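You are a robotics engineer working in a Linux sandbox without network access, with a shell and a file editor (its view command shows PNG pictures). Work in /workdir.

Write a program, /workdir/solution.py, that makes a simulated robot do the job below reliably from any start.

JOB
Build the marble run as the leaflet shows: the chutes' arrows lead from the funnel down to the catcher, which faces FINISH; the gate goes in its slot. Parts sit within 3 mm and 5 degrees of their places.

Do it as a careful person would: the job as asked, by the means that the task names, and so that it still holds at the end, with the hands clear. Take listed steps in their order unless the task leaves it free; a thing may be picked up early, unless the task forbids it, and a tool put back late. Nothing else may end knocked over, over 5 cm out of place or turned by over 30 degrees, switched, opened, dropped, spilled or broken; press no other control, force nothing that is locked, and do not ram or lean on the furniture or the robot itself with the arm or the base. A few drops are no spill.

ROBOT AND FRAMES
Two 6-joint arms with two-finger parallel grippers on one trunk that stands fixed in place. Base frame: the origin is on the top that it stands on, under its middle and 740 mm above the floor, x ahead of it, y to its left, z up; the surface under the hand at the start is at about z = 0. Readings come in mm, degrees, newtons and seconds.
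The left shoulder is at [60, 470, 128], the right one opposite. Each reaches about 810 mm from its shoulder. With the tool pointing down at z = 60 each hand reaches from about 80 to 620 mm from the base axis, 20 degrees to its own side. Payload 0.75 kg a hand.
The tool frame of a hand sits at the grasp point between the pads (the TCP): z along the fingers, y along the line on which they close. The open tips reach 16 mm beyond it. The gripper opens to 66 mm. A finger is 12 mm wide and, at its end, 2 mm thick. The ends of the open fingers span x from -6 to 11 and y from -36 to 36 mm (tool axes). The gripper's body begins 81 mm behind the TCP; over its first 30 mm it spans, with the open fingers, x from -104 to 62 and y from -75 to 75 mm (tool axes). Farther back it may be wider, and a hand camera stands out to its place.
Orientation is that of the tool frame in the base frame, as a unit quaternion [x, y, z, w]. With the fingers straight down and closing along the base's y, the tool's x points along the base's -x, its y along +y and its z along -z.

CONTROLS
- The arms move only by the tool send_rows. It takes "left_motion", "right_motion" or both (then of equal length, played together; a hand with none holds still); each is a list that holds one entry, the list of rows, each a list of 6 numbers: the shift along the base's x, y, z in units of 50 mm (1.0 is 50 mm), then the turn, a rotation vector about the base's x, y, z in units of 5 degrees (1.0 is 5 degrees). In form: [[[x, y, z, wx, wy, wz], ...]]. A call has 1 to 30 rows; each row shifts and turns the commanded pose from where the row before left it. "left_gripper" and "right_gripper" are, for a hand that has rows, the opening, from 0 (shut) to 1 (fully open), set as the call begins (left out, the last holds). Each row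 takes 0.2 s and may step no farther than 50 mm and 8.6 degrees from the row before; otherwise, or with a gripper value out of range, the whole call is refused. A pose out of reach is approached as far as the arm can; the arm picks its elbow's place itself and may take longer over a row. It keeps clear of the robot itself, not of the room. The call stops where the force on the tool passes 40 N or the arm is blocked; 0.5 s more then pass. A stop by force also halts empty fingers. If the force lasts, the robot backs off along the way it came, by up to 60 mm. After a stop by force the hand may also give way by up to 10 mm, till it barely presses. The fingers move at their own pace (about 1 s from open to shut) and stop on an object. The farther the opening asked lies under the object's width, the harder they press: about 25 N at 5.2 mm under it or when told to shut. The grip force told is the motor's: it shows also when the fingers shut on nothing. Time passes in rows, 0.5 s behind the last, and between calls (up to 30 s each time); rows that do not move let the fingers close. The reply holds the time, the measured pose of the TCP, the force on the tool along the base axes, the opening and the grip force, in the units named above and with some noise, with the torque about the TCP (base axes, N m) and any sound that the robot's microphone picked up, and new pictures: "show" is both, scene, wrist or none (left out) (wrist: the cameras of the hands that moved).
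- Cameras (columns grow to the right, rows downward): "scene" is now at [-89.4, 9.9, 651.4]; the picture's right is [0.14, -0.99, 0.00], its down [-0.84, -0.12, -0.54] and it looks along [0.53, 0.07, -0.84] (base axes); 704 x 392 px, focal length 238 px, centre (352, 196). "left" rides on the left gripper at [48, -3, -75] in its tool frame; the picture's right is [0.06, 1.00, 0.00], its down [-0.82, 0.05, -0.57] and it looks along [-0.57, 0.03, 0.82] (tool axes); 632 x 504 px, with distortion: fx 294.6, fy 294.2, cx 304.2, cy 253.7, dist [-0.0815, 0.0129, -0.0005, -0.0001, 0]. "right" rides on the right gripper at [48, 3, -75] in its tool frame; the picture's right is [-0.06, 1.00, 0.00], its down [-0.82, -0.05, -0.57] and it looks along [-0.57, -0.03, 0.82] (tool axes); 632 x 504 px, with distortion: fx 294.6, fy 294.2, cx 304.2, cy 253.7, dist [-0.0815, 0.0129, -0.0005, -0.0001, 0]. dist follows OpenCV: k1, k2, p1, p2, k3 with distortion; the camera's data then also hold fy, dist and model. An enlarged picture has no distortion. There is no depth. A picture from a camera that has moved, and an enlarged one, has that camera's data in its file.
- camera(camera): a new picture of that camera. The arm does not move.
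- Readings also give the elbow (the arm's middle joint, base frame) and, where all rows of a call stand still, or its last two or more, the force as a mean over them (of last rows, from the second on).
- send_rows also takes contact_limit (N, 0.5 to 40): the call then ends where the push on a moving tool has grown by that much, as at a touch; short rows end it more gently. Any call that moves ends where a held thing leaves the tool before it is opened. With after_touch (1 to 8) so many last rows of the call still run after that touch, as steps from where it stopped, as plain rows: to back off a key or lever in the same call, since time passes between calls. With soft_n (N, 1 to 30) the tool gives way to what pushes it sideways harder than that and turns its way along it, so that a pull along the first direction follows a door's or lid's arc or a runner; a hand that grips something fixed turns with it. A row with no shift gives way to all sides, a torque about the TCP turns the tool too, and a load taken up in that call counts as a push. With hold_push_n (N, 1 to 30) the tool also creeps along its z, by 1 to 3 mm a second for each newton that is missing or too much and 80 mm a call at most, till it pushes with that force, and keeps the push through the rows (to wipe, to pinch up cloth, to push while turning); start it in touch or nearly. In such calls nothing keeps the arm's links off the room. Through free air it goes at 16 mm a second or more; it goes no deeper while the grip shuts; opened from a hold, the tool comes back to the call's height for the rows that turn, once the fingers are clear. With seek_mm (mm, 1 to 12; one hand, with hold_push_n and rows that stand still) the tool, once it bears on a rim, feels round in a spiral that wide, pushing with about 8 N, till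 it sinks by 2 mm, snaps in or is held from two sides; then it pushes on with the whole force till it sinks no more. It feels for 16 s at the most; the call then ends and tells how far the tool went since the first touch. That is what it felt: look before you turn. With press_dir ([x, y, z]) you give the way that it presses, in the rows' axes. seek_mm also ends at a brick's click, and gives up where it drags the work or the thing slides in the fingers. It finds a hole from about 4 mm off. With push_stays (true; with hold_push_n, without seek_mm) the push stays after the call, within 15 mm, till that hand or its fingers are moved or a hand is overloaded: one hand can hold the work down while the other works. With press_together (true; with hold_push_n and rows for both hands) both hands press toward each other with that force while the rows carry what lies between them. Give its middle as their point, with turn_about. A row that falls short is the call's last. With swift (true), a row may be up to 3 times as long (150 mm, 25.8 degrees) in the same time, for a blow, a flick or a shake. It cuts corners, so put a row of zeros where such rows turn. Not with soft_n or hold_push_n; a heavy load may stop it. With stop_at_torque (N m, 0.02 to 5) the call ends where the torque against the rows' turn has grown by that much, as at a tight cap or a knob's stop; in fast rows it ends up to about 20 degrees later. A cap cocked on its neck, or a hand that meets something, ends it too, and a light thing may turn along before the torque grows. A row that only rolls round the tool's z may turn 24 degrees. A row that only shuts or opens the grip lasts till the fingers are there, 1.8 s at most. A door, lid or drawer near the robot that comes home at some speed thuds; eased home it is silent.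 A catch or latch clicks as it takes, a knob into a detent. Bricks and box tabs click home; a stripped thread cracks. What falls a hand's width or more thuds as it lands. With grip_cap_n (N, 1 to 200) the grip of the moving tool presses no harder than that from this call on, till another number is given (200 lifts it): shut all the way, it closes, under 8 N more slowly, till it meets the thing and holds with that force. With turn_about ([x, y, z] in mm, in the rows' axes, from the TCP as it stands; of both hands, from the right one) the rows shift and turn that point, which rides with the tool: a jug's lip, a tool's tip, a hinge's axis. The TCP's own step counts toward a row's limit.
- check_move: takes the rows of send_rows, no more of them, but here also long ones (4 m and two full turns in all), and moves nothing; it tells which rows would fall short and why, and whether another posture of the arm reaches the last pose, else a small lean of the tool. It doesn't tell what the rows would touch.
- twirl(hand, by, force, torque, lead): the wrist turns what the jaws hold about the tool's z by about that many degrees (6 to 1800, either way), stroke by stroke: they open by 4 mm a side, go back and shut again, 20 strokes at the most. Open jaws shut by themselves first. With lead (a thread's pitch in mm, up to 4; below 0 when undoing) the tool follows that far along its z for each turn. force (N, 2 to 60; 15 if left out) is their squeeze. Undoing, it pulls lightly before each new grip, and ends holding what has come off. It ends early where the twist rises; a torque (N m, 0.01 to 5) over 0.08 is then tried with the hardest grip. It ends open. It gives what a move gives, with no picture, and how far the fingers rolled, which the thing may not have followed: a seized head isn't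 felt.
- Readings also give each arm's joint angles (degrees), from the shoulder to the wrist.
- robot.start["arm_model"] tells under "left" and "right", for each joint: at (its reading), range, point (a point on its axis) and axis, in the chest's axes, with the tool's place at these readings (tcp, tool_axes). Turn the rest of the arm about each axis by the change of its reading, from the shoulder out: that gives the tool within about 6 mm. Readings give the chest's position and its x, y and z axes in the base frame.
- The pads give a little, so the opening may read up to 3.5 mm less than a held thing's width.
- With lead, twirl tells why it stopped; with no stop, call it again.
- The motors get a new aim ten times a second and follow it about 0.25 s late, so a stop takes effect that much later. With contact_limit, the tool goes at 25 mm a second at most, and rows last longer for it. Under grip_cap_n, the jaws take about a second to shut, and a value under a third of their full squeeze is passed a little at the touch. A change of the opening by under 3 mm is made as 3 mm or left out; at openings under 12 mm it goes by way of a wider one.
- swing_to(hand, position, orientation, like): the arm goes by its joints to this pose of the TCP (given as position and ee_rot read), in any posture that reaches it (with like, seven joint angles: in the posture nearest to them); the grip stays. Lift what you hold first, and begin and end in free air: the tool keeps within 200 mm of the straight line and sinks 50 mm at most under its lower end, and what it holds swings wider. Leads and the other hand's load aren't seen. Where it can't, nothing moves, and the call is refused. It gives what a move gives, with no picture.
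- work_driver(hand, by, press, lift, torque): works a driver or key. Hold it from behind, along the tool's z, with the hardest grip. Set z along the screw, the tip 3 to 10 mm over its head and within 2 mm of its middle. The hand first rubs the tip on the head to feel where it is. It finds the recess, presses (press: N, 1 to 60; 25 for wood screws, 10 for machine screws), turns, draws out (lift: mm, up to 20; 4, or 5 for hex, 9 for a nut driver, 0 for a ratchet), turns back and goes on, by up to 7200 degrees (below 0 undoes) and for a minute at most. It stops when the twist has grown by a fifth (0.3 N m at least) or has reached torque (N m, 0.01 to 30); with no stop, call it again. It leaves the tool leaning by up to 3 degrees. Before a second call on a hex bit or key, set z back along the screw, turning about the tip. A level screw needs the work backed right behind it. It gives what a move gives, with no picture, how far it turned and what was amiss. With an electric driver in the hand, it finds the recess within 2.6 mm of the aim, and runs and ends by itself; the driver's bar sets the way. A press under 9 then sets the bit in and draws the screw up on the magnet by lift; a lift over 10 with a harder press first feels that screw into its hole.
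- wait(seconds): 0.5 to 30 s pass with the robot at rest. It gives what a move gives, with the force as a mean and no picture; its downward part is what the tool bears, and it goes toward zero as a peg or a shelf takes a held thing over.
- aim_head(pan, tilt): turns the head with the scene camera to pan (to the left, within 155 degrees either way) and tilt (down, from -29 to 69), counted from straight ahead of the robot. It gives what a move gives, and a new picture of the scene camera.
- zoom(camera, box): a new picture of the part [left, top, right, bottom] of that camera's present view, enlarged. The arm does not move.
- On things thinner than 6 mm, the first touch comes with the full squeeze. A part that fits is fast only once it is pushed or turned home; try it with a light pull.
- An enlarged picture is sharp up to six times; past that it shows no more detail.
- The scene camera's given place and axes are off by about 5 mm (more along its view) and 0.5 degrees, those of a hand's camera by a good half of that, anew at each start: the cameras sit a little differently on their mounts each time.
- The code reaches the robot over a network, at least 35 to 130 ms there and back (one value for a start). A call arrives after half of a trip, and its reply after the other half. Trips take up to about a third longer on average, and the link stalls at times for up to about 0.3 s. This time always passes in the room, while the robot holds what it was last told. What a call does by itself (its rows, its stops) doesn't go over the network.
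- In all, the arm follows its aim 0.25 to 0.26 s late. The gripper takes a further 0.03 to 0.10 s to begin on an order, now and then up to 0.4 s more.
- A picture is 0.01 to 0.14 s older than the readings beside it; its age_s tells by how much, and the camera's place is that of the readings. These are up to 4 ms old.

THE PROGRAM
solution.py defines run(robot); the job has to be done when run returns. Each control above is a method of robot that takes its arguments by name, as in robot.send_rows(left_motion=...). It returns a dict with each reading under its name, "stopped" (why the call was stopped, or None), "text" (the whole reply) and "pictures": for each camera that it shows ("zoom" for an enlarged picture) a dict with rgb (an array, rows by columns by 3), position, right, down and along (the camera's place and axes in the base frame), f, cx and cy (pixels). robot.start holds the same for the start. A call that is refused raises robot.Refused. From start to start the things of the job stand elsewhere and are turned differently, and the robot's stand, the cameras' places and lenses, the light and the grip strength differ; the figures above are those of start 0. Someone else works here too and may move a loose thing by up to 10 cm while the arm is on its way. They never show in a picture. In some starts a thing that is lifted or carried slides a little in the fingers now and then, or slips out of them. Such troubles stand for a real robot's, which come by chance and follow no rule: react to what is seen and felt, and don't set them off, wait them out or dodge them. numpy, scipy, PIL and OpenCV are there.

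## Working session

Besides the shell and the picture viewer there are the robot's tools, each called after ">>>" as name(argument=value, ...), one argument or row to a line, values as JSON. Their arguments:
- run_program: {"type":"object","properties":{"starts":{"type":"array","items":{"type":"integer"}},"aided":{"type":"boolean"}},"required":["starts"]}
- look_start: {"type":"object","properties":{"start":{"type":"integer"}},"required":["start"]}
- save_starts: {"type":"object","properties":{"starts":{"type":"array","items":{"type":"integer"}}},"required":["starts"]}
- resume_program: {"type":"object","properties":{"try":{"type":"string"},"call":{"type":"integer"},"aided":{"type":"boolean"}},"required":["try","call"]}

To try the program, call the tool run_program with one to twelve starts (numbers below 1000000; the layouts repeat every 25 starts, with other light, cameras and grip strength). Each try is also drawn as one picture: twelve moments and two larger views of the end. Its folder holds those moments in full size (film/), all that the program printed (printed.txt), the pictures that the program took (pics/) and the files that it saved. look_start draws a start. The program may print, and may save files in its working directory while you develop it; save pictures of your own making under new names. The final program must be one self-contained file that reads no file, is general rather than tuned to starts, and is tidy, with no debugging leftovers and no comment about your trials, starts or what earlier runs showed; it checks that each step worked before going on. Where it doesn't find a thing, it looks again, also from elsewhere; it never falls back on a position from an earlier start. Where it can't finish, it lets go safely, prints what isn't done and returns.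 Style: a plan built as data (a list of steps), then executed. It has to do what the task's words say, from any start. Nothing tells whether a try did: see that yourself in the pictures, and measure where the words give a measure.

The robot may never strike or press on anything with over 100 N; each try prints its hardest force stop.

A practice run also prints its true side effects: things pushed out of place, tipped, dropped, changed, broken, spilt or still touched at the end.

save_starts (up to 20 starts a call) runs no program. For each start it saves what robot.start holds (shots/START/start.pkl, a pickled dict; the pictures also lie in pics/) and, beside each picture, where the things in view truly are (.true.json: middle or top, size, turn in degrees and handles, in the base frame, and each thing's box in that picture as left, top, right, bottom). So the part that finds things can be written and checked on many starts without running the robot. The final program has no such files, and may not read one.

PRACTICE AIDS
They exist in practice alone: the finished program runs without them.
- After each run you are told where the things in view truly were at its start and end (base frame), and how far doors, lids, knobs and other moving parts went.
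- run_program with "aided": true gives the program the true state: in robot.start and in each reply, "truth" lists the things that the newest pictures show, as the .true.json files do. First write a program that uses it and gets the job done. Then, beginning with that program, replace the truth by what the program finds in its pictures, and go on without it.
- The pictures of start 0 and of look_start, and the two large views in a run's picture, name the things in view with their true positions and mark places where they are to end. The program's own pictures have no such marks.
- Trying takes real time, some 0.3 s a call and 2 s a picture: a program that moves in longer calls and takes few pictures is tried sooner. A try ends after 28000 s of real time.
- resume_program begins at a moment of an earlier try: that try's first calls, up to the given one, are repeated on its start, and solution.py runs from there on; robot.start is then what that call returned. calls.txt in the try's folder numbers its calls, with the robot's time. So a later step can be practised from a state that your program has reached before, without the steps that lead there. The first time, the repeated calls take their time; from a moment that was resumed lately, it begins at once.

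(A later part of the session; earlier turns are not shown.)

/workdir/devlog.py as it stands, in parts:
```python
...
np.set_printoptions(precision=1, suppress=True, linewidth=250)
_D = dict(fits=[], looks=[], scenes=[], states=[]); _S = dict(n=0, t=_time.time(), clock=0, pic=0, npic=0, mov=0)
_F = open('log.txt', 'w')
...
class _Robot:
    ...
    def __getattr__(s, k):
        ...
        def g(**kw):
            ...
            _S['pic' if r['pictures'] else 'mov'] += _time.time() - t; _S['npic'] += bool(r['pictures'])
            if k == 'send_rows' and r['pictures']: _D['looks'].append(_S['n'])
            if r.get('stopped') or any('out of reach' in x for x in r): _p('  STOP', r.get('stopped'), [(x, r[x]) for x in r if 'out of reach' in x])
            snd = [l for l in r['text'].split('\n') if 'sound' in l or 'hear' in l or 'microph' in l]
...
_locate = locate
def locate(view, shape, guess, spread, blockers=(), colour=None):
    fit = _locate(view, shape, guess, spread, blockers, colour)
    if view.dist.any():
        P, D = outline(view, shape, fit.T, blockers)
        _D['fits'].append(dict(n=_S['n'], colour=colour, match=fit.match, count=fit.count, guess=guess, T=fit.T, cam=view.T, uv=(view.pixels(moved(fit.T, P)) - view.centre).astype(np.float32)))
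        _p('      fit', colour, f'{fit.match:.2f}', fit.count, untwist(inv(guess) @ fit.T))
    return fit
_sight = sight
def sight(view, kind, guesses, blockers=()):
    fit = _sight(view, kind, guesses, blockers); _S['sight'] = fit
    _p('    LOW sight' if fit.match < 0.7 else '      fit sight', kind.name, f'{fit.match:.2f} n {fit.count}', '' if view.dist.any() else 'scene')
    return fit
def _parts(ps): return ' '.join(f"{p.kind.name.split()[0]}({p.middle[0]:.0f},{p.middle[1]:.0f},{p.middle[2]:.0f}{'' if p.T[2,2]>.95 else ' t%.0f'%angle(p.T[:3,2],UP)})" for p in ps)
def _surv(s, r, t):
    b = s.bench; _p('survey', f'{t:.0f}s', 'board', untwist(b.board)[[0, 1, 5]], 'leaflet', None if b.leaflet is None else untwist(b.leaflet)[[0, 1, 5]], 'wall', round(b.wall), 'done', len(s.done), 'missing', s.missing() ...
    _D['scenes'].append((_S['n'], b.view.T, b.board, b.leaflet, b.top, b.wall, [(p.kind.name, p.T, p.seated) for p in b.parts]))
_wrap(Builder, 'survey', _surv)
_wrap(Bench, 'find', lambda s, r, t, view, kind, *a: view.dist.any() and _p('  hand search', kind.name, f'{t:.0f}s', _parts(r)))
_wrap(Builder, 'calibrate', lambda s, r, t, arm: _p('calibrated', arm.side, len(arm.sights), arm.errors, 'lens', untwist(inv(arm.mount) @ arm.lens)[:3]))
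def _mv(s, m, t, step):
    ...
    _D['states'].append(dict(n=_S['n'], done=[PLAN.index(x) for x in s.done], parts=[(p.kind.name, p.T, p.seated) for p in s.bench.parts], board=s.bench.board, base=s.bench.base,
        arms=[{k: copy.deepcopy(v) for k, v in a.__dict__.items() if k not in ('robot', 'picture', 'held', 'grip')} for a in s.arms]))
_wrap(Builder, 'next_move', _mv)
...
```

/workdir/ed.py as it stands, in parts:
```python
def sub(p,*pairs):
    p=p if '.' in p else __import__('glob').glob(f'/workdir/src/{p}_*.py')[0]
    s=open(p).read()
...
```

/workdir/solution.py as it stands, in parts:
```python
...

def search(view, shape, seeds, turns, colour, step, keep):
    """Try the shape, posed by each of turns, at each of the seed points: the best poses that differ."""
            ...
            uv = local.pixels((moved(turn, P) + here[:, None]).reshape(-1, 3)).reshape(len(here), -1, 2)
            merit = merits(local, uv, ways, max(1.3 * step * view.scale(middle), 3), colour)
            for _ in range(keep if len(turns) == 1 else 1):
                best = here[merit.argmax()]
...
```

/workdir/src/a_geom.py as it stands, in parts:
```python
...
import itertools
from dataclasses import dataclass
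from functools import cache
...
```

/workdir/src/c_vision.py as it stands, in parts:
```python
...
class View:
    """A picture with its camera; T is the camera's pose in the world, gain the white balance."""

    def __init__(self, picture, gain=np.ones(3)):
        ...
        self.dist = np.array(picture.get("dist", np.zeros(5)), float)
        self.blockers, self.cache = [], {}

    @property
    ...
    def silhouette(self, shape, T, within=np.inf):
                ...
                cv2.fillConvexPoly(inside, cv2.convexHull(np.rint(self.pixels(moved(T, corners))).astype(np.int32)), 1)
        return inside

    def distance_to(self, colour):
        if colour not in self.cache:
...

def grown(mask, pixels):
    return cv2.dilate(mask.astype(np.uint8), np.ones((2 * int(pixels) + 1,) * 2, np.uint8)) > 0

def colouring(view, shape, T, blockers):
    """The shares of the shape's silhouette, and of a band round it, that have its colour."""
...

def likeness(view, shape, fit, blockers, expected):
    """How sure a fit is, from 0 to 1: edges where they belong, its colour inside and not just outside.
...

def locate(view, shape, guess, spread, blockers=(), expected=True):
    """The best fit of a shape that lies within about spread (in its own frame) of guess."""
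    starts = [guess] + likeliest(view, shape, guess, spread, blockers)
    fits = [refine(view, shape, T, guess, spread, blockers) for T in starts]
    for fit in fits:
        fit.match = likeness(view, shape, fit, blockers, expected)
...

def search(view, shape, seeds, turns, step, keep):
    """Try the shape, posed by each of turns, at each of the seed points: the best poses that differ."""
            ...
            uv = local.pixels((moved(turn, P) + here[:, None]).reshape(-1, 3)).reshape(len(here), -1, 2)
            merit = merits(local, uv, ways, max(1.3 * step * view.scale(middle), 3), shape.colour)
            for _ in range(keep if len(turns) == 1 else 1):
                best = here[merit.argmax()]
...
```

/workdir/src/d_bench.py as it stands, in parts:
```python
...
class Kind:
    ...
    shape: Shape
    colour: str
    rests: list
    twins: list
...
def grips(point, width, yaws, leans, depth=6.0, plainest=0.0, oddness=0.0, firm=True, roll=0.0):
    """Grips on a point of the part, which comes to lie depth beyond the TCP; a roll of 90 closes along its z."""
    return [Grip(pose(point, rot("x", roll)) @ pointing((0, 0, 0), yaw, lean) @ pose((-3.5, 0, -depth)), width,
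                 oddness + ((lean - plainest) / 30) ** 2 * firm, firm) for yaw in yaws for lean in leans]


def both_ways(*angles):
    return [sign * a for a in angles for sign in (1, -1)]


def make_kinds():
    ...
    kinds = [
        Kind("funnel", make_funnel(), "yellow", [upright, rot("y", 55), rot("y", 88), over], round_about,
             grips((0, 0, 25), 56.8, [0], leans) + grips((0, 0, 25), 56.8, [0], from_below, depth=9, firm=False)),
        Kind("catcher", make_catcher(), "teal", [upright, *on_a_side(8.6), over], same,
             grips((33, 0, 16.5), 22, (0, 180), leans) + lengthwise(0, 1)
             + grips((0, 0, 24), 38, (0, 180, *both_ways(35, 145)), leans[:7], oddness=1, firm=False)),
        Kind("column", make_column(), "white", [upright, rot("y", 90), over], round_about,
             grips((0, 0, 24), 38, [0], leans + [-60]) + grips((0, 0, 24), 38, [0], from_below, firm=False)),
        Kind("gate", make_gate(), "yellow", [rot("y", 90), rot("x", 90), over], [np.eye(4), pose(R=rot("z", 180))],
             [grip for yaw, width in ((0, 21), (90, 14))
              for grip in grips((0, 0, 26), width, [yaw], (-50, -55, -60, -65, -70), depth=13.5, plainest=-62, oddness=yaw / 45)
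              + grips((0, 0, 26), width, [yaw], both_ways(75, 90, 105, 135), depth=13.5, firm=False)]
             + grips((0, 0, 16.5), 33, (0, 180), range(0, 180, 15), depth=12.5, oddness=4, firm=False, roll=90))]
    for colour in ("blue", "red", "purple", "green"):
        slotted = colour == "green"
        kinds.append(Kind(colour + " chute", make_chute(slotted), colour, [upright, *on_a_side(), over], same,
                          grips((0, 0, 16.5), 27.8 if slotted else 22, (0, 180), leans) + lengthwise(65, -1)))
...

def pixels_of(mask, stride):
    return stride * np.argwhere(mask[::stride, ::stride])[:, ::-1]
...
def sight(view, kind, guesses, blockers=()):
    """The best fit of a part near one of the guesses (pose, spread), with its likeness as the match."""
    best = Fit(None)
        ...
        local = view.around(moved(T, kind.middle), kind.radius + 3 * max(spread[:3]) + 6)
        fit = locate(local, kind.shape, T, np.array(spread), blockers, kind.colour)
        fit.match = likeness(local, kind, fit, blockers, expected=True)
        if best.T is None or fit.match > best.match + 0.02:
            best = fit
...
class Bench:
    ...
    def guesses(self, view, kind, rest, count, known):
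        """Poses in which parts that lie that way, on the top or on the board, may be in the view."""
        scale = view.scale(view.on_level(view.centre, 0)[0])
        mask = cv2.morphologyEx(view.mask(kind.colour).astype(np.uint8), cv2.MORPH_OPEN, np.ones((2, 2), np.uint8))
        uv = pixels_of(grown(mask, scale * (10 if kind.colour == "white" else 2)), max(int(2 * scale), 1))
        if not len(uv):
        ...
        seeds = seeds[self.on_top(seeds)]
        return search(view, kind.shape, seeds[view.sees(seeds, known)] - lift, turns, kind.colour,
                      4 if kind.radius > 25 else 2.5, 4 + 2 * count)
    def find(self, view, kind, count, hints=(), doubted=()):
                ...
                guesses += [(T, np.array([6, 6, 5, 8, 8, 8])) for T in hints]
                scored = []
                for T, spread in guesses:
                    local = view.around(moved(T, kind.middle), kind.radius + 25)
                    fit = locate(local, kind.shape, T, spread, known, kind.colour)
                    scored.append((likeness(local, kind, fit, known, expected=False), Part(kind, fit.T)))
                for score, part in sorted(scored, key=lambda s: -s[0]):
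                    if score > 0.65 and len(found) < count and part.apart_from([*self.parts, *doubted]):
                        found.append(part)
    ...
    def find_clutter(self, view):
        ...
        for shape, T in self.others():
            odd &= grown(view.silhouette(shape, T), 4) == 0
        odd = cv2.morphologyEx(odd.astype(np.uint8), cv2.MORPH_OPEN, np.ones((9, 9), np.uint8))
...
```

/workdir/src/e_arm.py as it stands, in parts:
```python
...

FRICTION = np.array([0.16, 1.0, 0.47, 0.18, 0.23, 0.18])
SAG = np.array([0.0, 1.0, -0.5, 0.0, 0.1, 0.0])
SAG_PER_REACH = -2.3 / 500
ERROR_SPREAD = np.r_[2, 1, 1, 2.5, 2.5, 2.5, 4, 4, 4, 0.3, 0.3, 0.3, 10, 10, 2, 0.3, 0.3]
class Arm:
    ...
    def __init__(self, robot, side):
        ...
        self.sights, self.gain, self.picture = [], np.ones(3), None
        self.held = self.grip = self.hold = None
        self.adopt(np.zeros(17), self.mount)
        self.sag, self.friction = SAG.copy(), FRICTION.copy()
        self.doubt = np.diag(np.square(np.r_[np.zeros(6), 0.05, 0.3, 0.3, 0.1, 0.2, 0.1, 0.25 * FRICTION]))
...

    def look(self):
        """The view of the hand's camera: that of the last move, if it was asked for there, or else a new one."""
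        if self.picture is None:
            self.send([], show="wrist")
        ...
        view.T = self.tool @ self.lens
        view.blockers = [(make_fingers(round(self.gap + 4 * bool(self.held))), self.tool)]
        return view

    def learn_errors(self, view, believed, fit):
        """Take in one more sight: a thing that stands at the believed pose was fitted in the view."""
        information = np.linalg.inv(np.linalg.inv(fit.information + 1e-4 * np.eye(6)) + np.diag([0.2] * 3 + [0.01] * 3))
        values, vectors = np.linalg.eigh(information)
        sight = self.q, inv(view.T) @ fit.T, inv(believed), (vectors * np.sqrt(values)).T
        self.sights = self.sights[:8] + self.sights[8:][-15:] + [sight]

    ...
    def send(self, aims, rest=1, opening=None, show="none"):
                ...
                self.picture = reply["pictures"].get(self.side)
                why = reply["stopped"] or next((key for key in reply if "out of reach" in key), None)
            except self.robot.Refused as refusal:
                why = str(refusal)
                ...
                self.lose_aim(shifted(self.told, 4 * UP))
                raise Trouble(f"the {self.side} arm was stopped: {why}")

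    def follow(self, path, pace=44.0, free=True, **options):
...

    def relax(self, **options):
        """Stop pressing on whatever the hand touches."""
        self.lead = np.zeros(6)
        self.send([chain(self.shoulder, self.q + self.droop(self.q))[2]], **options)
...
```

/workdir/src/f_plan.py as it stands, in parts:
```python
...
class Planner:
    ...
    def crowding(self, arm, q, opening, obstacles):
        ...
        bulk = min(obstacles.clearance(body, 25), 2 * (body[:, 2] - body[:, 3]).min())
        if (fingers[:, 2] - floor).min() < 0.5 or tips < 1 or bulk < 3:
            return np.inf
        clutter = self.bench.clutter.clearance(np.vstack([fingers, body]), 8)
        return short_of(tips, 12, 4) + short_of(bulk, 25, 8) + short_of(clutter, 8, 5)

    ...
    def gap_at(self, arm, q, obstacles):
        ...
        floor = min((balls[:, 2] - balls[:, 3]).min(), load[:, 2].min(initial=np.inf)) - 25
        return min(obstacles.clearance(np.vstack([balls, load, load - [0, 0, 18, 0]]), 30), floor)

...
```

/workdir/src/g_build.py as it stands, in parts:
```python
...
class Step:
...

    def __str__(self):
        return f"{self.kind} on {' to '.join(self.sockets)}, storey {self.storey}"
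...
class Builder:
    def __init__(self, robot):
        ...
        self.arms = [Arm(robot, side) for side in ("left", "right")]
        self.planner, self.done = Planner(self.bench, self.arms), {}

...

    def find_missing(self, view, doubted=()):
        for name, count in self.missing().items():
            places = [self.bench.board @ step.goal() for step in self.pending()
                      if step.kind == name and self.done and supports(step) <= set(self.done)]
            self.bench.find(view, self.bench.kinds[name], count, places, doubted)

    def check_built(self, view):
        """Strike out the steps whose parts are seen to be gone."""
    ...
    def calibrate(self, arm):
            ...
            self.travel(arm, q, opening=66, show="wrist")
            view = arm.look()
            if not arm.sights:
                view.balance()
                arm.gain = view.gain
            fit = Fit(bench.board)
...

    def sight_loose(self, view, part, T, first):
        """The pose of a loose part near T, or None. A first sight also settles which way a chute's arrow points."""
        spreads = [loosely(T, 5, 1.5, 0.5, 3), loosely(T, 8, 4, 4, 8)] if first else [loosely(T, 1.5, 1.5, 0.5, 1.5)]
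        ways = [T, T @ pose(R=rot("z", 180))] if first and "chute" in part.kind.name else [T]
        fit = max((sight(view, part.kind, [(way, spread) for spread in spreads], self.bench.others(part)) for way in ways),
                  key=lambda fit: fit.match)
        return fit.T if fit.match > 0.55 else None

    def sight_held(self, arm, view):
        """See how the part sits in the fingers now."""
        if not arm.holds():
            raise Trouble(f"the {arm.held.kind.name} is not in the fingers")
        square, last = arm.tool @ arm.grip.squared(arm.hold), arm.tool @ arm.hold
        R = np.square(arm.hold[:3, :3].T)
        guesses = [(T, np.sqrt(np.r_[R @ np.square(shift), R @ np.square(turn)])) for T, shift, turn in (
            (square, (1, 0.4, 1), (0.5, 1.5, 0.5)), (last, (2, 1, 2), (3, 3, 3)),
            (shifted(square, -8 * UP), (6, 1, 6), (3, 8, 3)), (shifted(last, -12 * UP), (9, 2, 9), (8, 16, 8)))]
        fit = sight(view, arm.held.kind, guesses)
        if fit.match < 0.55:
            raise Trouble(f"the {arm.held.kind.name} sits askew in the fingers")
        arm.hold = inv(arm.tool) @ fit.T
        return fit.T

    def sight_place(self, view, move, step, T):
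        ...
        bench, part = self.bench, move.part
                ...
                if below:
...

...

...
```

```bash
cd /workdir; cat > /tmp/e.py <<'E'
import sys; sys.path.insert(0,'/workdir')
from ed import *
sub('c',
('def search(view, shape, seeds, turns, step, keep):','def search(view, shape, seeds, turns, colour, step, keep):'),
('3), shape.colour)\n            for _','3), colour)\n            for _'),
('''        self.blockers, self.cache = [], {}
''','''        self.blockers, self.cache, self.near = [], {}, self
'''),
('''    """A picture with its camera; T is the camera's pose in the world, gain the white balance."""''',
'''    """A picture with its camera's pose T in the world, its white balance, and maybe an enlarged part of it (near)."""'''))
between('c','def colouring','def search','''def colour_test(view, shape, guess, blockers, expected):
    """A function that tells, from 0 to 1, how well the shape's colour fills its silhouette at a pose and ends there.

    White is all about, so it counts for less; what is not expected near guess needs more of its colour.
    """
    middle = moved(guess, shape.corners().mean(0))
    distance, scale, mask = np.linalg.norm(middle - view.T[:3, 3]), view.scale(middle), view.mask(shape.colour)
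    covered = alike = np.zeros(mask.shape, bool)
    for other, T in [*view.blockers, *blockers]:
        covered = covered | view.silhouette(other, T, distance)
        if other.colour in (shape.colour, "black"):
            alike = alike | view.silhouette(other, T)
    covered, alike = grown(covered, 1), grown(alike, 2)
    enough, fine = (0.2, 0.0 if expected else 0.6) if shape.colour == "white" else (0.6, 1.5)

    def test(T):
        silhouette = view.silhouette(shape, T)
        inside = silhouette & ~covered
        band = grown(silhouette, 4 * scale + 2) & ~grown(silhouette, 0.3 * scale + 1) & ~covered & ~alike
        fill, spill = ((mask & area).sum() / (area.sum() + 1) for area in (inside, band))
        return min(fill / enough * (3 if expected else 1), 1) * max(1 - fine * spill, 0)

    return test


def locate(view, shape, guess, spread, blockers=(), expected=True):
    """The best fit of a shape that lies within about spread (in its own frame) of guess."""
    starts = [guess] + likeliest(view, shape, guess, spread, blockers)
    fits = [refine(view, shape, T, guess, spread, blockers) for T in starts]
    if shape.colour not in (None, "black"):
        test = colour_test(view, shape, guess, blockers, expected)
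        for fit in fits:
            fit.match *= test(fit.T) * (fit.count >= 25)
    most = max(max(fit.count for fit in fits), 1)
    return max(fits, key=lambda fit: fit.match * (fit.count / most) ** 0.5)


''')
sub('c',('''1)
        return inside
''','''1)
        return inside > 0
'''))
between('d','def grown','def pixels_of','')
between('d','def likeness','def sight','')
sub('d',
('''    colour: str
''',''),
('Kind("funnel", make_funnel(), "yellow", ','Kind("funnel", make_funnel(), '),
('make_catcher(), "teal", ','make_catcher(), '),('make_column(), "white", ','make_column(), '),('make_gate(), "yellow", ','make_gate(), '),
('make_chute(slotted), colour, ','make_chute(colour, slotted), '),
('''(pose, spread), with its likeness as the match."""''','''(pose, spread)."""'''),
('''        fit = locate(local, kind.shape, T, np.array(spread), blockers, kind.colour)
        fit.match = likeness(local, kind, fit, blockers, expected=True)
''','''        fit = locate(local, kind.shape, T, np.array(spread), blockers)
'''),
('''        scale = view.scale(view.on_level(view.centre, 0)[0])
        mask = cv2.morphologyEx(view.mask(kind.colour)''','''        scale, colour = view.scale(view.on_level(view.centre, 0)[0]), kind.shape.colour
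        mask = cv2.morphologyEx(view.mask(colour)'''),
('10 if kind.colour ==','10 if colour =='),('turns, kind.colour,','turns, colour,'),
('''                scored = []
                for T, spread in guesses:
                    local = view.around(moved(T, kind.middle), kind.radius + 25)
                    fit = locate(local, kind.shape, T, spread, known, kind.colour)
                    scored.append((likeness(local, kind, fit, known, expected=False), Part(kind, fit.T)))
                for score, part in sorted(scored, key=lambda s: -s[0]):
                    if score > 0.65 and''','''                fits = [locate(view.around(moved(T, kind.middle), kind.radius + 25), kind.shape, T, spread, known, False)
                        for T, spread in guesses]
                for fit in sorted(fits, key=lambda fit: -fit.match):
                    part = Part(kind, fit.T)
                    if fit.match > 0.62 and'''),
('odd &= grown(view.silhouette(shape, T), 4) == 0','odd &= ~grown(view.silhouette(shape, T), 4)'),
('''    """Grips on a point of the part, which comes to lie depth beyond the TCP; a roll of 90 closes along its z."""
    return [Grip(pose(point, rot("x", roll)) @ pointing((0, 0, 0), yaw, lean) @ pose((-3.5, 0, -depth)), width,
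                 oddness + ((lean - plainest) / 30) ** 2 * firm, firm) for yaw in yaws for lean in leans]
''','''    """Grips on a point of the part, which comes to lie depth beyond the TCP; a roll of 90 closes along its z.

    A positive lean brings the camera down, where it sees less.
    """
    return [Grip(pose(point, rot("x", roll)) @ pointing((0, 0, 0), yaw, lean) @ pose((-3.5, 0, -depth)), width,
                 oddness + firm * ((lean - plainest) / (17 if lean > plainest else 30)) ** 2, firm)
            for yaw in yaws for lean in leans]
'''),
('(-50, -55, -60, -65, -70), depth=13.5, plainest=-62,','(-55, -60, -65, -70), depth=13.5, plainest=-65,'),
('(0, 0, 16.5), 33, (0, 180)','(0, 0, 16.4), 33, (0, 180)'))
sub('e',
('''

FRICTION =''','''

class Overload(Trouble):
    """A move was stopped by the force on the hand."""


FRICTION ='''),
('''        self.held = self.grip = self.hold = None
''','''        self.held = self.grip = self.hold = None
        self.keep_out, self.caution = make_keep_out(), 0.0
'''),
('''    def look(self):
        """The view of the hand's camera: that of the last move, if it was asked for there, or else a new one."""
''','''    def leeway(self, q, gap):
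        """How far the hand is from where the robot does not let it go."""
        balls = placed(chain(self.shoulder, q)[2], np.vstack(hand_balls(round(gap))))
        return self.keep_out.clearance(balls) - self.caution

    def look(self, part=None):
        """The view of the hand's camera, with a close-up of the given or the held part where that is small."""
'''),
('''self.gap + 4 * bool(self.held))), self.tool)]
        return view
''','''self.gap + 4 * bool(self.held))), self.tool)]
        part = Part(self.held.kind, self.tool @ self.hold) if self.held else part
        if part and part.kind.radius < 25:
            corner = np.clip(view.pixels(part.middle[None])[0] - view.size / 4, 0, view.size / 2).astype(int)
            box = np.r_[corner, corner + view.size // 2].tolist()
            view.near = View(self.robot.zoom(camera=self.side, box=box)["pictures"]["zoom"], self.gain)
            view.near.T, view.near.blockers = view.T @ inv(view.told) @ view.near.told, view.blockers
        return view
'''),
('''                why = reply["stopped"] or next((key for key in reply if "out of reach" in key), None)
''','''                why = reply["stopped"] or next((reply[key] for key in reply if "out of reach" in key), None)
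'''),
('''                raise Trouble(f"the {self.side} arm was stopped: {why}")
''','''                self.caution += 4 * ("robot's body" in why)
                raise (Overload if "force" in why else Trouble)(f"the {self.side} arm was stopped: {why}")
'''),
('''    def relax(self, **options):
        """Stop pressing on whatever the hand touches."""
''','''    def press(self, *poses, **options):
        """Go slowly through poses of which the last lies beyond a touch, and then stop pressing."""
        with suppress(Overload):
            self.reach(*poses, pace=4, free=False)
'''))
sub('a',('from dataclasses','from contextlib import suppress\nfrom dataclasses'))
sub('f',
('''        if (fingers[:, 2] - floor).min() < 0.5 or tips < 1 or bulk < 3:''','''        leeway = arm.leeway(q, opening)
        if (fingers[:, 2] - floor).min() < 0.5 or tips < 1 or bulk < 3 or leeway < -10:'''),
('+ short_of(clutter, 8, 5)','+ short_of(clutter, 8, 5) + short_of(leeway, 10, 4)'),
('''load - [0, 0, 18, 0]]), 30), floor)''','''load - [0, 0, 18, 0]]), 30), floor,
                   arm.leeway(q, arm.gap) + 10)'''))
between('g','    def find_missing','    def check_built','''    def find_missing(self, view, doubted=()):
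        for name, count in self.missing().items():
            places = [self.bench.board @ T for step in self.pending() for T in step.perches()
                      if step.kind == name and self.done and supports(step) <= set(self.done)]
            self.bench.find(view, self.bench.kinds[name], count, places, doubted)

''')
sub('g',('''    def __str__(self):''','''    def perches(self):
        """Where the part may be left on the marble run: at its place or, if it goes in a slot, lying by it."""
        lying = [pose((x, 0, self.entry + 7), rot("y", tilt)) @ pose((0, 0, -26))
                 for x in range(-30, 31, 12) for tilt in (90, -90)]
        return [self.goal() @ T for T in [np.eye(4)] + lying * bool(self.rise)]

    def __str__(self):'''),
('''self.planner, self.done = Planner(self.bench, self.arms), {}''','''self.planner, self.done, self.board_seen = Planner(self.bench, self.arms), {}, None'''))
between('g','    def sight_loose','    def line_up','''    def sight_loose(self, view, part, T, first):
        """The pose of a loose part near T, or None. It also settles which way a chute's arrow points."""
        spreads = [loosely(T, 5, 1.5, 0.5, 3), loosely(T, 8, 4, 4, 8)] if first else [loosely(T, 1.5, 1.5, 0.5, 1.5)]
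        ways = [T, T @ pose(R=rot("z", 180))] if "chute" in part.kind.name else [T]
        fits = [sight(view.near, part.kind, [(way, spread) for spread in spreads], self.bench.others(part))
                for way in ways]
        fit = max(fits, key=lambda fit: fit.match)
        return fit.T if fit.match > 0.5 else None

    def sight_held(self, arm, view):
        """See how the part sits in the fingers now."""
        if not arm.holds():
            raise Trouble(f"the {arm.held.kind.name} is not in the fingers")
        square, last = arm.tool @ arm.grip.squared(arm.hold), arm.tool @ arm.hold
        R = np.square(arm.hold[:3, :3].T)
        guesses = [(T, np.sqrt(np.r_[R @ np.square(shift), R @ np.square(turn)])) for T, shift, turn in (
            (square, (1, 0.4, 1), (0.5, 1.5, 0.5)), (last, (2, 1, 2), (3, 3, 3)),
            (shifted(square, -8 * UP), (6, 1, 6), (3, 8, 3)), (shifted(last, -12 * UP), (9, 2, 9), (8, 16, 8)))]
        fit = sight(view.near, arm.held.kind, guesses)
        if fit.match < 0.5:
            raise Trouble(f"the {arm.held.kind.name} sits askew in the fingers")
        arm.hold = inv(arm.tool) @ fit.T
        return fit.T

    def sight_place(self, view, move, step, T):
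        """The place for a move's part, which is now at pose T, as this view and the last ones show the marble run."""
        bench, part, below = self.bench, move.part, [self.done[other] for other in supports(step)]
        blockers = [(part.kind.shape, T)] + [(other.kind.shape, other.T) for other in bench.loose() if other is not part]
        for spread in np.outer((1, 3), (1.5, 1.5, 1.5, 0.3, 0.3, 0.3)):
            fit = locate(view, bench.structure(), self.board_seen, spread, blockers)
            if fit.match > 0.6 or fit.count < 15:
                if below:
                    fit = refine(view.near, bench.structure(below), fit.T, fit.T, (0.5, 0.5, 0.3, 0.1, 0.1, 0.2),
                                 bench.others(part, *below) + blockers[:1], (2, 2) if view.near is view else (4, 3, 2))
                self.board_seen = fit.T
                return fit.T @ inv(bench.board) @ move.put.T
        raise Trouble("the marble run is not as it was")

    # ---- handling

    def take(self, move):
        """Pick a part up; tells False where it lies otherwise than the move was planned for."""
        arm, part, grip, T, skew = move.arm, move.part, move.grip, move.take.T, move.take.skew
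        self.travel(arm, move.take.hover, opening=skew.opening(grip), show="wrist")
        for turn in itertools.count():
            view = arm.look(part)
            T = self.sight_loose(view, part, T, first=not turn)
            if T is None:
                self.bench.forget(part)
                if turn or not self.bench.find(view, part.kind, 1):
                    raise Trouble(f"the {part.kind.name} is not where it was")
                return False
            part.T, tool = T, skew.tool(T, grip)
            if np.linalg.norm(difference(T, move.take.T)) > (25 if turn else 14):
                if turn:
                    arm.rise(HOVER)
                return False
            if turn and np.linalg.norm(difference(arm.tool, tool)[:3]) < 1.8 + 0.4 * turn:
                break
            if turn == 8:
                raise Trouble(f"the {arm.side} hand does not get to the {part.kind.name}")
            heights = (0,) if turn else (HOVER - 12, 0)
            arm.reach(*[shifted(tool, height * UP) for height in heights], pace=12, show="wrist")
        arm.set_fingers(0)
        arm.held, arm.grip, arm.hold = part, grip, grip.squared(inv(arm.tool) @ T)
        arm.rise(HOVER - 6)
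        if not arm.holds():
            raise Trouble(f"the {part.kind.name} is not in the fingers")
        return True

    def let_go(self, arm, **options):
        arm.held.T, arm.held = arm.tool @ arm.hold, None
        arm.set_fingers(arm.grip.opening)
        arm.rise(HOVER - 6, **options)

    def has_room(self, arm, tool):
        q = arm.joints_for(tool)
        return q is not None and self.planner.crowding(arm, q, arm.gap, self.bench.obstacles(without=arm.held)) < np.inf

    def set_down(self, arm, stance):
        """Put the held part on the top: as planned or, where it has slid too far for that, as it hangs."""
        self.travel(arm, stance.hover, show="wrist")
        try:
            self.sight_held(arm, arm.look())
        except Trouble:
            if not arm.holds():
                raise
        tool = stance.T @ inv(arm.hold)
        if not self.has_room(arm, tool):
            tool = arm.tool_at(stance.q)
            tool = shifted(tool, UP * max(-moved(tool @ arm.hold, arm.held.kind.shape.corners())[:, 2].min(), 2))
        arm.reach(shifted(tool, 14 * UP), pace=12)
        arm.press(shifted(tool, -3 * UP))
        self.let_go(arm)

''')
sub('g',
('''        obstacles = self.bench.obstacles(without=move.part)
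        for turn in range(9):''','''        for turn in range(9):'''),
('''            q = arm.joints_for(tool)
            if q is None or self.planner.crowding(arm, q, arm.gap, obstacles) == np.inf:
''','''            if not self.has_room(arm, tool):
'''),
('''            arm.reach(*[shifted(tool, height * UP) for height in heights], pace=4, free=False)
            arm.relax(show="wrist")
''','''            arm.press(*[shifted(tool, height * UP) for height in heights], show="wrist")
'''),
('''        arm, part = move.arm, move.part
        self.travel(arm, move.put.hover''','''        arm, part, self.board_seen = move.arm, move.part, self.bench.board
        self.travel(arm, move.put.hover'''),
('''        view = arm.look()
        place = self.sight_place(view, move, step, part.T)
        fit = sight(view, part.kind, [(place, (0.7, 0.7, 1.5, 1, 1, 1)), (place, (3, 3, 4, 5, 5, 5))], self.bench.others(part))
''','''        view = arm.look(part)
        place = self.sight_place(view, move, step, part.T)
        guesses = [(place, (0.7, 0.7, 1.5, 1, 1, 1)), (place, (3, 3, 4, 5, 5, 5))]
        fit = sight(view.near, part.kind, guesses, self.bench.others(part))
'''),
('''                grip = Grip(inv(arm.hold), arm.grip.width)
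                move = self.planner.aside(arm.held, {(arm, grip): Stance(''','''                move = self.planner.aside(arm.held, {(arm, arm.grip): Stance('''),
('self.set_down(arm, move.put, look=False)','self.set_down(arm, move.put)'))
sub('devlog.py',
('''def locate(view, shape, guess, spread, blockers=(), colour=None):
    fit = _locate(view, shape, guess, spread, blockers, colour)
    if view.dist.any():
        P, D = outline(view, shape, fit.T, blockers)
        _D['fits'].append(dict(n=_S['n'], colour''','''def locate(view, shape, guess, spread, blockers=(), expected=True):
    fit = _locate(view, shape, guess, spread, blockers, expected); colour = shape.colour
    if hasattr(view, 'hand'):
        P, D = outline(view, shape, fit.T, blockers)
        _D['fits'].append(dict(n=view.hand[0], colour'''),
("""'' if view.dist.any() else 'scene')
""","""'' if hasattr(view, 'hand') else 'scene')
    if hasattr(view, 'hand'): _D['sights'].append(dict(hand=view.hand, cam=view.T, gain=view.gain, kind=kind.name, guesses=guesses, blockers=[(getattr(s, 'name', None), T) for s, T in blockers], T=fit.T, match=fit.match, count=fit.count))
"""),
("_D = dict(fits=[],","_D = dict(sights=[], pics={}, fits=[],"),
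("            if k == 'send_rows' and r['pictures']: _D['looks'].append(_S['n'])\n","            for key in r['pictures']: _D['pics'].setdefault(key, []).append(_S['n']); r['pictures'][key]['n'] = _S['n']\n"),
("_sight = sight\n","""_sight = sight
_vi = View.__init__
def _view(s, picture, *a): _vi(s, picture, *a); s.n = picture.get('n', 0)
View.__init__ = _view
def _lk(arm, v, t, *a):
    for x in (v, v.near): x.hand = x.n, arm.side, round(arm.gap + 4 * bool(arm.held)), arm.tool
_wrap(Arm, 'look', _lk)
_wrap(Kind, '__post_init__', lambda k, r, t: setattr(k.shape, 'name', k.name))
"""),
("view.dist.any() and _p('  hand search'","hasattr(view, 'hand') and _p('  hand search'"),
("if k not in ('robot', 'picture', 'held', 'grip')","if k not in ('robot', 'picture', 'held', 'grip', 'keep_out')"))
E
python3 /tmp/e.py; ./build.sh devlog.py; ls runs/020_start107/pics | head -12; ls runs/016_start107/pics | sed -n '1,12p;40,44p'; (python3 t18.py 4 13 7 0 1 2 3 5 6 8 9 10 11 | tail -n +2 & python3 t18.py 12 14 15 16 17 18 19 20 21 22 23 24 | tail -n +2; wait)
```

```text
295_right.json
295_right.png
296_right.json
296_right.png
297_zoom.json
297_zoom.png
299_right.json
299_right.png
300_zoom.json
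300_zoom.png
301_scene.json
301_scene.png
000_left.json
000_left.png
000_right.json
000_right.png
000_scene.json
000_scene.png
006_scene.json
006_scene.png
007_zoom.json
007_zoom.png
008_zoom.json
008_zoom.png
022_zoom.png
025_left.json
025_left.png
026_left.json
026_left.png
12 {} catL0 colR1 colR1 bluL1 colR2 redR0 colL2 purL2 colL4 greR1 gatR3 funL3
14 {} catL5 colR1 colR2 bluL0 colR2 redR1 colL2 purL1 colL2 greR*7 greL0 gatR*9 gatL2 funL0
15 {} catL0 colR1 colR1 bluL1 colR2 redR*15 redR0 colL2 purL1 colL3 greR1 gatR3 funL3
16 {} catL0 colR1 colR1 bluL1 colR2 redR0 colL2 purL1 colL3 greR0 gatR*10 gatL2 funL2
17 {} catL0 colR1 colL2 bluL0 colR2 redR0 colL2 purL0 colR2 greR*8 greL1 gatR*10 gatL2 funL2
18 {} catL0 colR1 colL3 bluL0 colR2 redR1 colL2 purL0 colL2 greR*7 greL0 gatR*9 gatL2 funL1
19 {} catL0 colR1 colR2 bluL1 colR2 redR1 colL2 purL0 colL2 greR*7 greL0 gatR*9 gatL2 funL1
20 {} catL0 colR1 colR1 bluL0 colR2 redR1 colL2 purL0 colL2 greR*8 greL0 gatR*9 gatL2 funL2
21 {} catL0 colR1 colR1 bluL1 colR2 redR0 colL2 purL*8 purR0 colR2 greR2 gatR*10 gatL2 funL3
22 {} catL0 colR1 colL3 bluL1 colR2 redR0 colR2 purL2 colR2 greR0 gatR*9 gatL2 funR3
23 {} catL2 colR1 colR2 bluL0 colR2 redR0 colL2 purL0 colL2 greR*7 greL0 gatR*9 gatL2 funL1
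24 {} catL0 colR1 colR2 bluL0 colR2 redR1 colL2 purL0 colL2 greR*7 greL0 gatR*9 gatL2 funL1
4 {} catL0 colR1 colR1 bluL1 colR2 redR*20 redR0 colL2 purL2 colR2 greR1 gatR*11 gatL2 funL3
13 {} catL*10 catL0 colR1 colR1 bluL0 colL2(8s) redR0 colL2 purL0 colR24 greR0 gatR3 funL1
7 {} catL0 colR1 colR2 bluL1 colR2 redR0 colL2 purL2 !!column:there is no column within reach
0 {} catL0 colR1 colR2 bluL0 colR2 redR1 colL2 purL0 colL2 greR*7 greL0 gatR*10 gatL2 funL1
1 {} catR0 colR1 colR1 bluL3 colR2 redR0 colR2 purR0 colR2 greR0 gatR*10 gatL2 funR3
2 {} catL0 colR1 colL1 bluL0 colR2 redR1 colL2 purL0 colR3 greR*7 greL0 gatR*11 gatL2 funL1
3 {} catL0 colR1 colL1 bluL0 colR2 redR0 colL2 purL1 colR2 greR0 gatR3 funL2
5 {} catL0 colR1 colR1 bluL1 colR2 redR0 colL2 purL*8 purR0 colL4 greR2 gatR3 funL3
6 {} catL*8 catL0 colR1 colR2 bluL0 colR2 redR0 colL2 purL0 colR3 greR*8 greL0 gatR*10 gatL2 funL1
8 {} catL0 colR1 colR2 bluL0 colR2 redR0 colL2 purL0 colL2 greR*7 greL0 gatR*10 gatL2 funL1
9 {} catL0 colR1 colR2 bluL1 colR2 redR1 colL2 purL0 colL2 greR*7 greL0 gatR*10 gatL2 funL1
10 {} catL0 colR1 colL1 bluL1 colR2 redR1 colL2 purL0 colR3 greR*7 greL0 gatR*10 gatL2 funL1
11 {} catL*8 catL0 colR1 colR1 bluL1 colR2 redR0 colL2 purL2 colR3 greR1 gatR4 funL3
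```

```bash
cd /workdir && ls && wc -l src/*.py && cat build.sh && cat devlog.py && cat show.py && cat L
```

```text
L
bak
body.pkl
body2.pkl
build.sh
cal.pkl
calobs.pkl
dev.py
devlog.py
ed.py
exp1.py
exp2.py
exp3.py
exp4.py
exp5.py
geo.py
geo2.py
geo3.py
kin.py
lib.py
mont.py
old_b_shape0.py
pics
runs
shots
show.py
solution.py
src
start0
t1.py
t10.py
t11.py
t12.py
t13.py
t14.py
t15.py
t16.py
t17.py
t18.py
t19.py
t2.py
t20.py
t21.py
t22.py
t23.py
t24.py
t25.py
t26.py
t27.py
t28.py
t3.py
t4.py
t5.py
t6.py
t7.py
t8.py
t9.py
tab.py
vis0.py
  107 src/a_geom.py
  251 src/b_shapes.py
  282 src/c_vision.py
  277 src/d_bench.py
  207 src/e_arm.py
  231 src/f_plan.py
  432 src/g_build.py
 1787 total
#!/bin/bash
# usage: build.sh [extra file]; concatenates src/*.py (and an extra file) into solution.py
cd /workdir && cat src/*.py $1 > solution.py && python3 -c "import ast;ast.parse(open('/workdir/solution.py').read())"


# ======== development logging (not part of the final program)
import pickle as _pk, time as _time, traceback as _tb
np.set_printoptions(precision=1, suppress=True, linewidth=250)
_D = dict(sights=[], pics={}, fits=[], looks=[], scenes=[], states=[]); _S = dict(n=0, t=_time.time(), clock=0, pic=0, npic=0, mov=0)
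_F = open('log.txt', 'w')
def _p(*a): print(f"[{_S['n']:3d} {_S['clock']:4.0f}s]", *a, file=_F, flush=True)
class _Robot:
    def __init__(s, r): s._r = r; s.start = r.start; s.Refused = r.Refused
    def __getattr__(s, k):
        f = getattr(s._r, k)
        def g(**kw):
            t = _time.time(); r = f(**kw); _S['n'] += 1; _S['clock'] = r.get('clock', _S['clock']); _S['last'] = r
            _S['pic' if r['pictures'] else 'mov'] += _time.time() - t; _S['npic'] += bool(r['pictures'])
            for key in r['pictures']: _D['pics'].setdefault(key, []).append(_S['n']); r['pictures'][key]['n'] = _S['n']
            if r.get('stopped') or any('out of reach' in x for x in r): _p('  STOP', r.get('stopped'), [(x, r[x]) for x in r if 'out of reach' in x])
            snd = [l for l in r['text'].split('\n') if 'sound' in l or 'hear' in l or 'microph' in l]
            if snd: _p('  SOUND', snd)
            return r
        return g
def _wrap(cls, name, after=None, before=None):
    f = getattr(cls, name)
    def g(s, *a, **k):
        if before: before(s, *a, **k)
        t = _time.process_time(); r = f(s, *a, **k)
        if after: after(s, r, _time.process_time() - t, *a, **k)
        return r
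    setattr(cls, name, g)
_locate = locate
def locate(view, shape, guess, spread, blockers=(), expected=True):
    fit = _locate(view, shape, guess, spread, blockers, expected); colour = shape.colour
    if hasattr(view, 'hand'):
        P, D = outline(view, shape, fit.T, blockers)
        _D['fits'].append(dict(n=view.hand[0], colour=colour, match=fit.match, count=fit.count, guess=guess, T=fit.T, cam=view.T, uv=(view.pixels(moved(fit.T, P)) - view.centre).astype(np.float32)))
        _p('      fit', colour, f'{fit.match:.2f}', fit.count, untwist(inv(guess) @ fit.T))
    return fit
_sight = sight
_vi = View.__init__
def _view(s, picture, *a): _vi(s, picture, *a); s.n = picture.get('n', 0)
View.__init__ = _view
def _lk(arm, v, t, *a):
    for x in (v, v.near): x.hand = x.n, arm.side, round(arm.gap + 4 * bool(arm.held)), arm.tool
_wrap(Arm, 'look', _lk)
_wrap(Kind, '__post_init__', lambda k, r, t: setattr(k.shape, 'name', k.name))
def sight(view, kind, guesses, blockers=()):
    fit = _sight(view, kind, guesses, blockers); _S['sight'] = fit
    _p('    LOW sight' if fit.match < 0.7 else '      fit sight', kind.name, f'{fit.match:.2f} n {fit.count}', '' if hasattr(view, 'hand') else 'scene')
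    if hasattr(view, 'hand'): _D['sights'].append(dict(hand=view.hand, cam=view.T, gain=view.gain, kind=kind.name, guesses=guesses, blockers=[(getattr(s, 'name', None), T) for s, T in blockers], T=fit.T, match=fit.match, count=fit.count))
    return fit
def _parts(ps): return ' '.join(f"{p.kind.name.split()[0]}({p.middle[0]:.0f},{p.middle[1]:.0f},{p.middle[2]:.0f}{'' if p.T[2,2]>.95 else ' t%.0f'%angle(p.T[:3,2],UP)})" for p in ps)
def _surv(s, r, t):
    b = s.bench; _p('survey', f'{t:.0f}s', 'board', untwist(b.board)[[0, 1, 5]], 'leaflet', None if b.leaflet is None else untwist(b.leaflet)[[0, 1, 5]], 'wall', round(b.wall), 'done', len(s.done), 'missing', s.missing(), '|', _parts(b.loose()))
    _D['scenes'].append((_S['n'], b.view.T, b.board, b.leaflet, b.top, b.wall, [(p.kind.name, p.T, p.seated) for p in b.parts]))
_wrap(Builder, 'survey', _surv)
_wrap(Bench, 'find', lambda s, r, t, view, kind, *a: hasattr(view, 'hand') and _p('  hand search', kind.name, f'{t:.0f}s', _parts(r)))
_wrap(Builder, 'calibrate', lambda s, r, t, arm: _p('calibrated', arm.side, len(arm.sights), arm.errors, 'lens', untwist(inv(arm.mount) @ arm.lens)[:3]))
def _mv(s, m, t, step):
    lean = lambda st: angle(-(st.T @ m.grip.T)[:3, 2], UP)
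    _p('MOVE', _parts([m.part]), '->', f'{step.sockets}{step.storey}' if m.final else f'STAGE {untwist(m.put.T)[[0,1]]} t{angle(m.put.T[:3,2],UP):.0f}', m.arm.side, f'cost {m.cost:.1f} ({m.take.cost:.1f},{m.put.cost:.1f}) lean {lean(m.take):.0f},{lean(m.put):.0f} plan {t:.0f}s')
    _D['states'].append(dict(n=_S['n'], done=[PLAN.index(x) for x in s.done], parts=[(p.kind.name, p.T, p.seated) for p in s.bench.parts], board=s.bench.board, base=s.bench.base,
        arms=[{k: copy.deepcopy(v) for k, v in a.__dict__.items() if k not in ('robot', 'picture', 'held', 'grip', 'keep_out')} for a in s.arms]))
_wrap(Builder, 'next_move', _mv)
def _hd(arm): return untwist(arm.hold @ arm.grip.T)
_wrap(Builder, 'take', lambda s, r, t, m: _p('   taken gap', m.arm.gap, 'hold', _hd(m.arm)) if r else _p('  REPLAN'))
def _sh(s, r, t, arm, view):
    d = untwist(inv(_S['hold']) @ arm.hold)
    if np.linalg.norm(d[:3]) > 3 or np.linalg.norm(d[3:]) > 5: _p('  SLID', d, 'gap', arm.gap)
_wrap(Builder, 'sight_held', _sh, lambda s, arm, view: _S.update(hold=arm.hold))
_wrap(Builder, 'sight_place', lambda s, r, t, *a: _S.update(place=r))
def _off(T): return untwist(inv(_S['place']) @ T)
_wrap(Builder, 'line_up', lambda s, r, t, m, step, aside: _p('   lined up', _off(m.arm.tool @ m.arm.hold), 'hold', _hd(m.arm), 'place-belief', difference(_S['place'], m.put.T)[:3]))
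_wrap(Arm, 'reach', lambda arm, r, t, *poses, **k: k.get('free') is False and _p('   pressed', difference(arm.tool, poses[-1])[:3], 'F', arm.force))
_wrap(Builder, 'press_home', lambda s, r, t, m, *a: _p('   home' if r else '  NOT HOME', _off(m.arm.tool @ m.arm.hold)))
_wrap(Builder, 'seat', lambda s, r, t, m, step: _p('   seated' if step in s.done else '  NOT SEATED', _off(_S['sight'].T), f"{_S['sight'].match:.2f}"))
_D['joints'] = []
_wrap(Arm, 'learn_friction', None, lambda a, start, ways: _D['joints'].append((a.side, _S['n'], start, a.q, solve_joints(a.shoulder, a.aim), ways, a.droop(a.q), a.friction, a.held is not None)))
def _tr(s, *a): Exception.__init__(s, *a); _p('  TROUBLE', *a)
Trouble.__init__ = _tr
_run = run
def run(robot):
    try: _run(_Robot(robot))
    except Exception: _tb.print_exc(file=_F); print(_tb.format_exc()[-300:])
    _p('end; real', round(_time.time() - _S['t']), 'cpu', round(_time.process_time()), 'picture calls', _S['npic'], round(_S['pic']), 'other calls', round(_S['mov']))
    _pk.dump(_D, open('log.pkl', 'wb'))
"""show.py RUN n1 n2 ... : wrist pictures of those calls with the fits drawn; env Z=zoom box half size"""
import sys,os,glob,json,pickle,numpy as np,cv2
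from PIL import Image
run=sorted(glob.glob(f'runs/*_start{sys.argv[1]}'))[-1]
D=pickle.load(open(run+'/log.pkl','rb'))
pics=sorted(p for p in glob.glob(run+'/pics/*.png') if ('left' in p or 'right' in p) and not p.split('/')[-1].startswith('000'))
ns=D.get('looks') or sorted({f['n'] for f in D['fits']})
def one(n):
    p=pics[ns.index(n)];j=json.load(open(p.replace('.png','.json')));im=np.array(Image.open(p).convert('RGB'))
    Z=int(os.environ.get('Z',0));k=int(os.environ.get('S',400))/(2*Z) if Z else 0.8
    fs=[f for f in D['fits'] if f['n']==n]
    g=float(os.environ.get('G',.8))
    im=cv2.resize((255*(im/255.)**g).astype(np.uint8),None,fx=k,fy=k,interpolation=cv2.INTER_CUBIC)
    c=np.array([j['cx'],j['cy']])-.5;mid=c
    for f in fs:
        if f['colour'] and len(f['uv']): mid=(f['uv'].min(0)+f['uv'].max(0))/2+c
        if not os.environ.get('RAW'):
            for q in f['uv']+c: cv2.circle(im,tuple(int(x) for x in np.round((q+.5)*k-.5)),1,(255,0,255) if f['colour'] else (0,255,255),-1)
    if Z: im=cv2.getRectSubPix(im,(int(2*Z*k),)*2,tuple(map(float,mid*k)))
    cv2.putText(im,str(n),(5,18),0,.6,(255,255,255),2);return im
ims=[one(int(a)) for a in sys.argv[2:]];cols=min(len(ims),int(os.environ.get('C',3)))
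h,w=ims[0].shape[:2];M=np.zeros((h*((len(ims)+cols-1)//cols),w*cols,3),np.uint8)
for k,i in enumerate(ims): M[k//cols*h:k//cols*h+i.shape[0],k%cols*w:k%cols*w+i.shape[1]]=i
Image.fromarray(M).save('pics/m1.png')
#!/bin/bash
# L start [pattern]: key lines of the newest log of that start
d=$(ls -d runs/*_start$1 | tail -1); grep -v "  fit " $d/log.txt | grep -E "${2:-TROUBLE|STOP|SLID|NOT|REPLAN|end|LOW|Error|SOUND|hand search}" | cut -c1-${W:-190}
```

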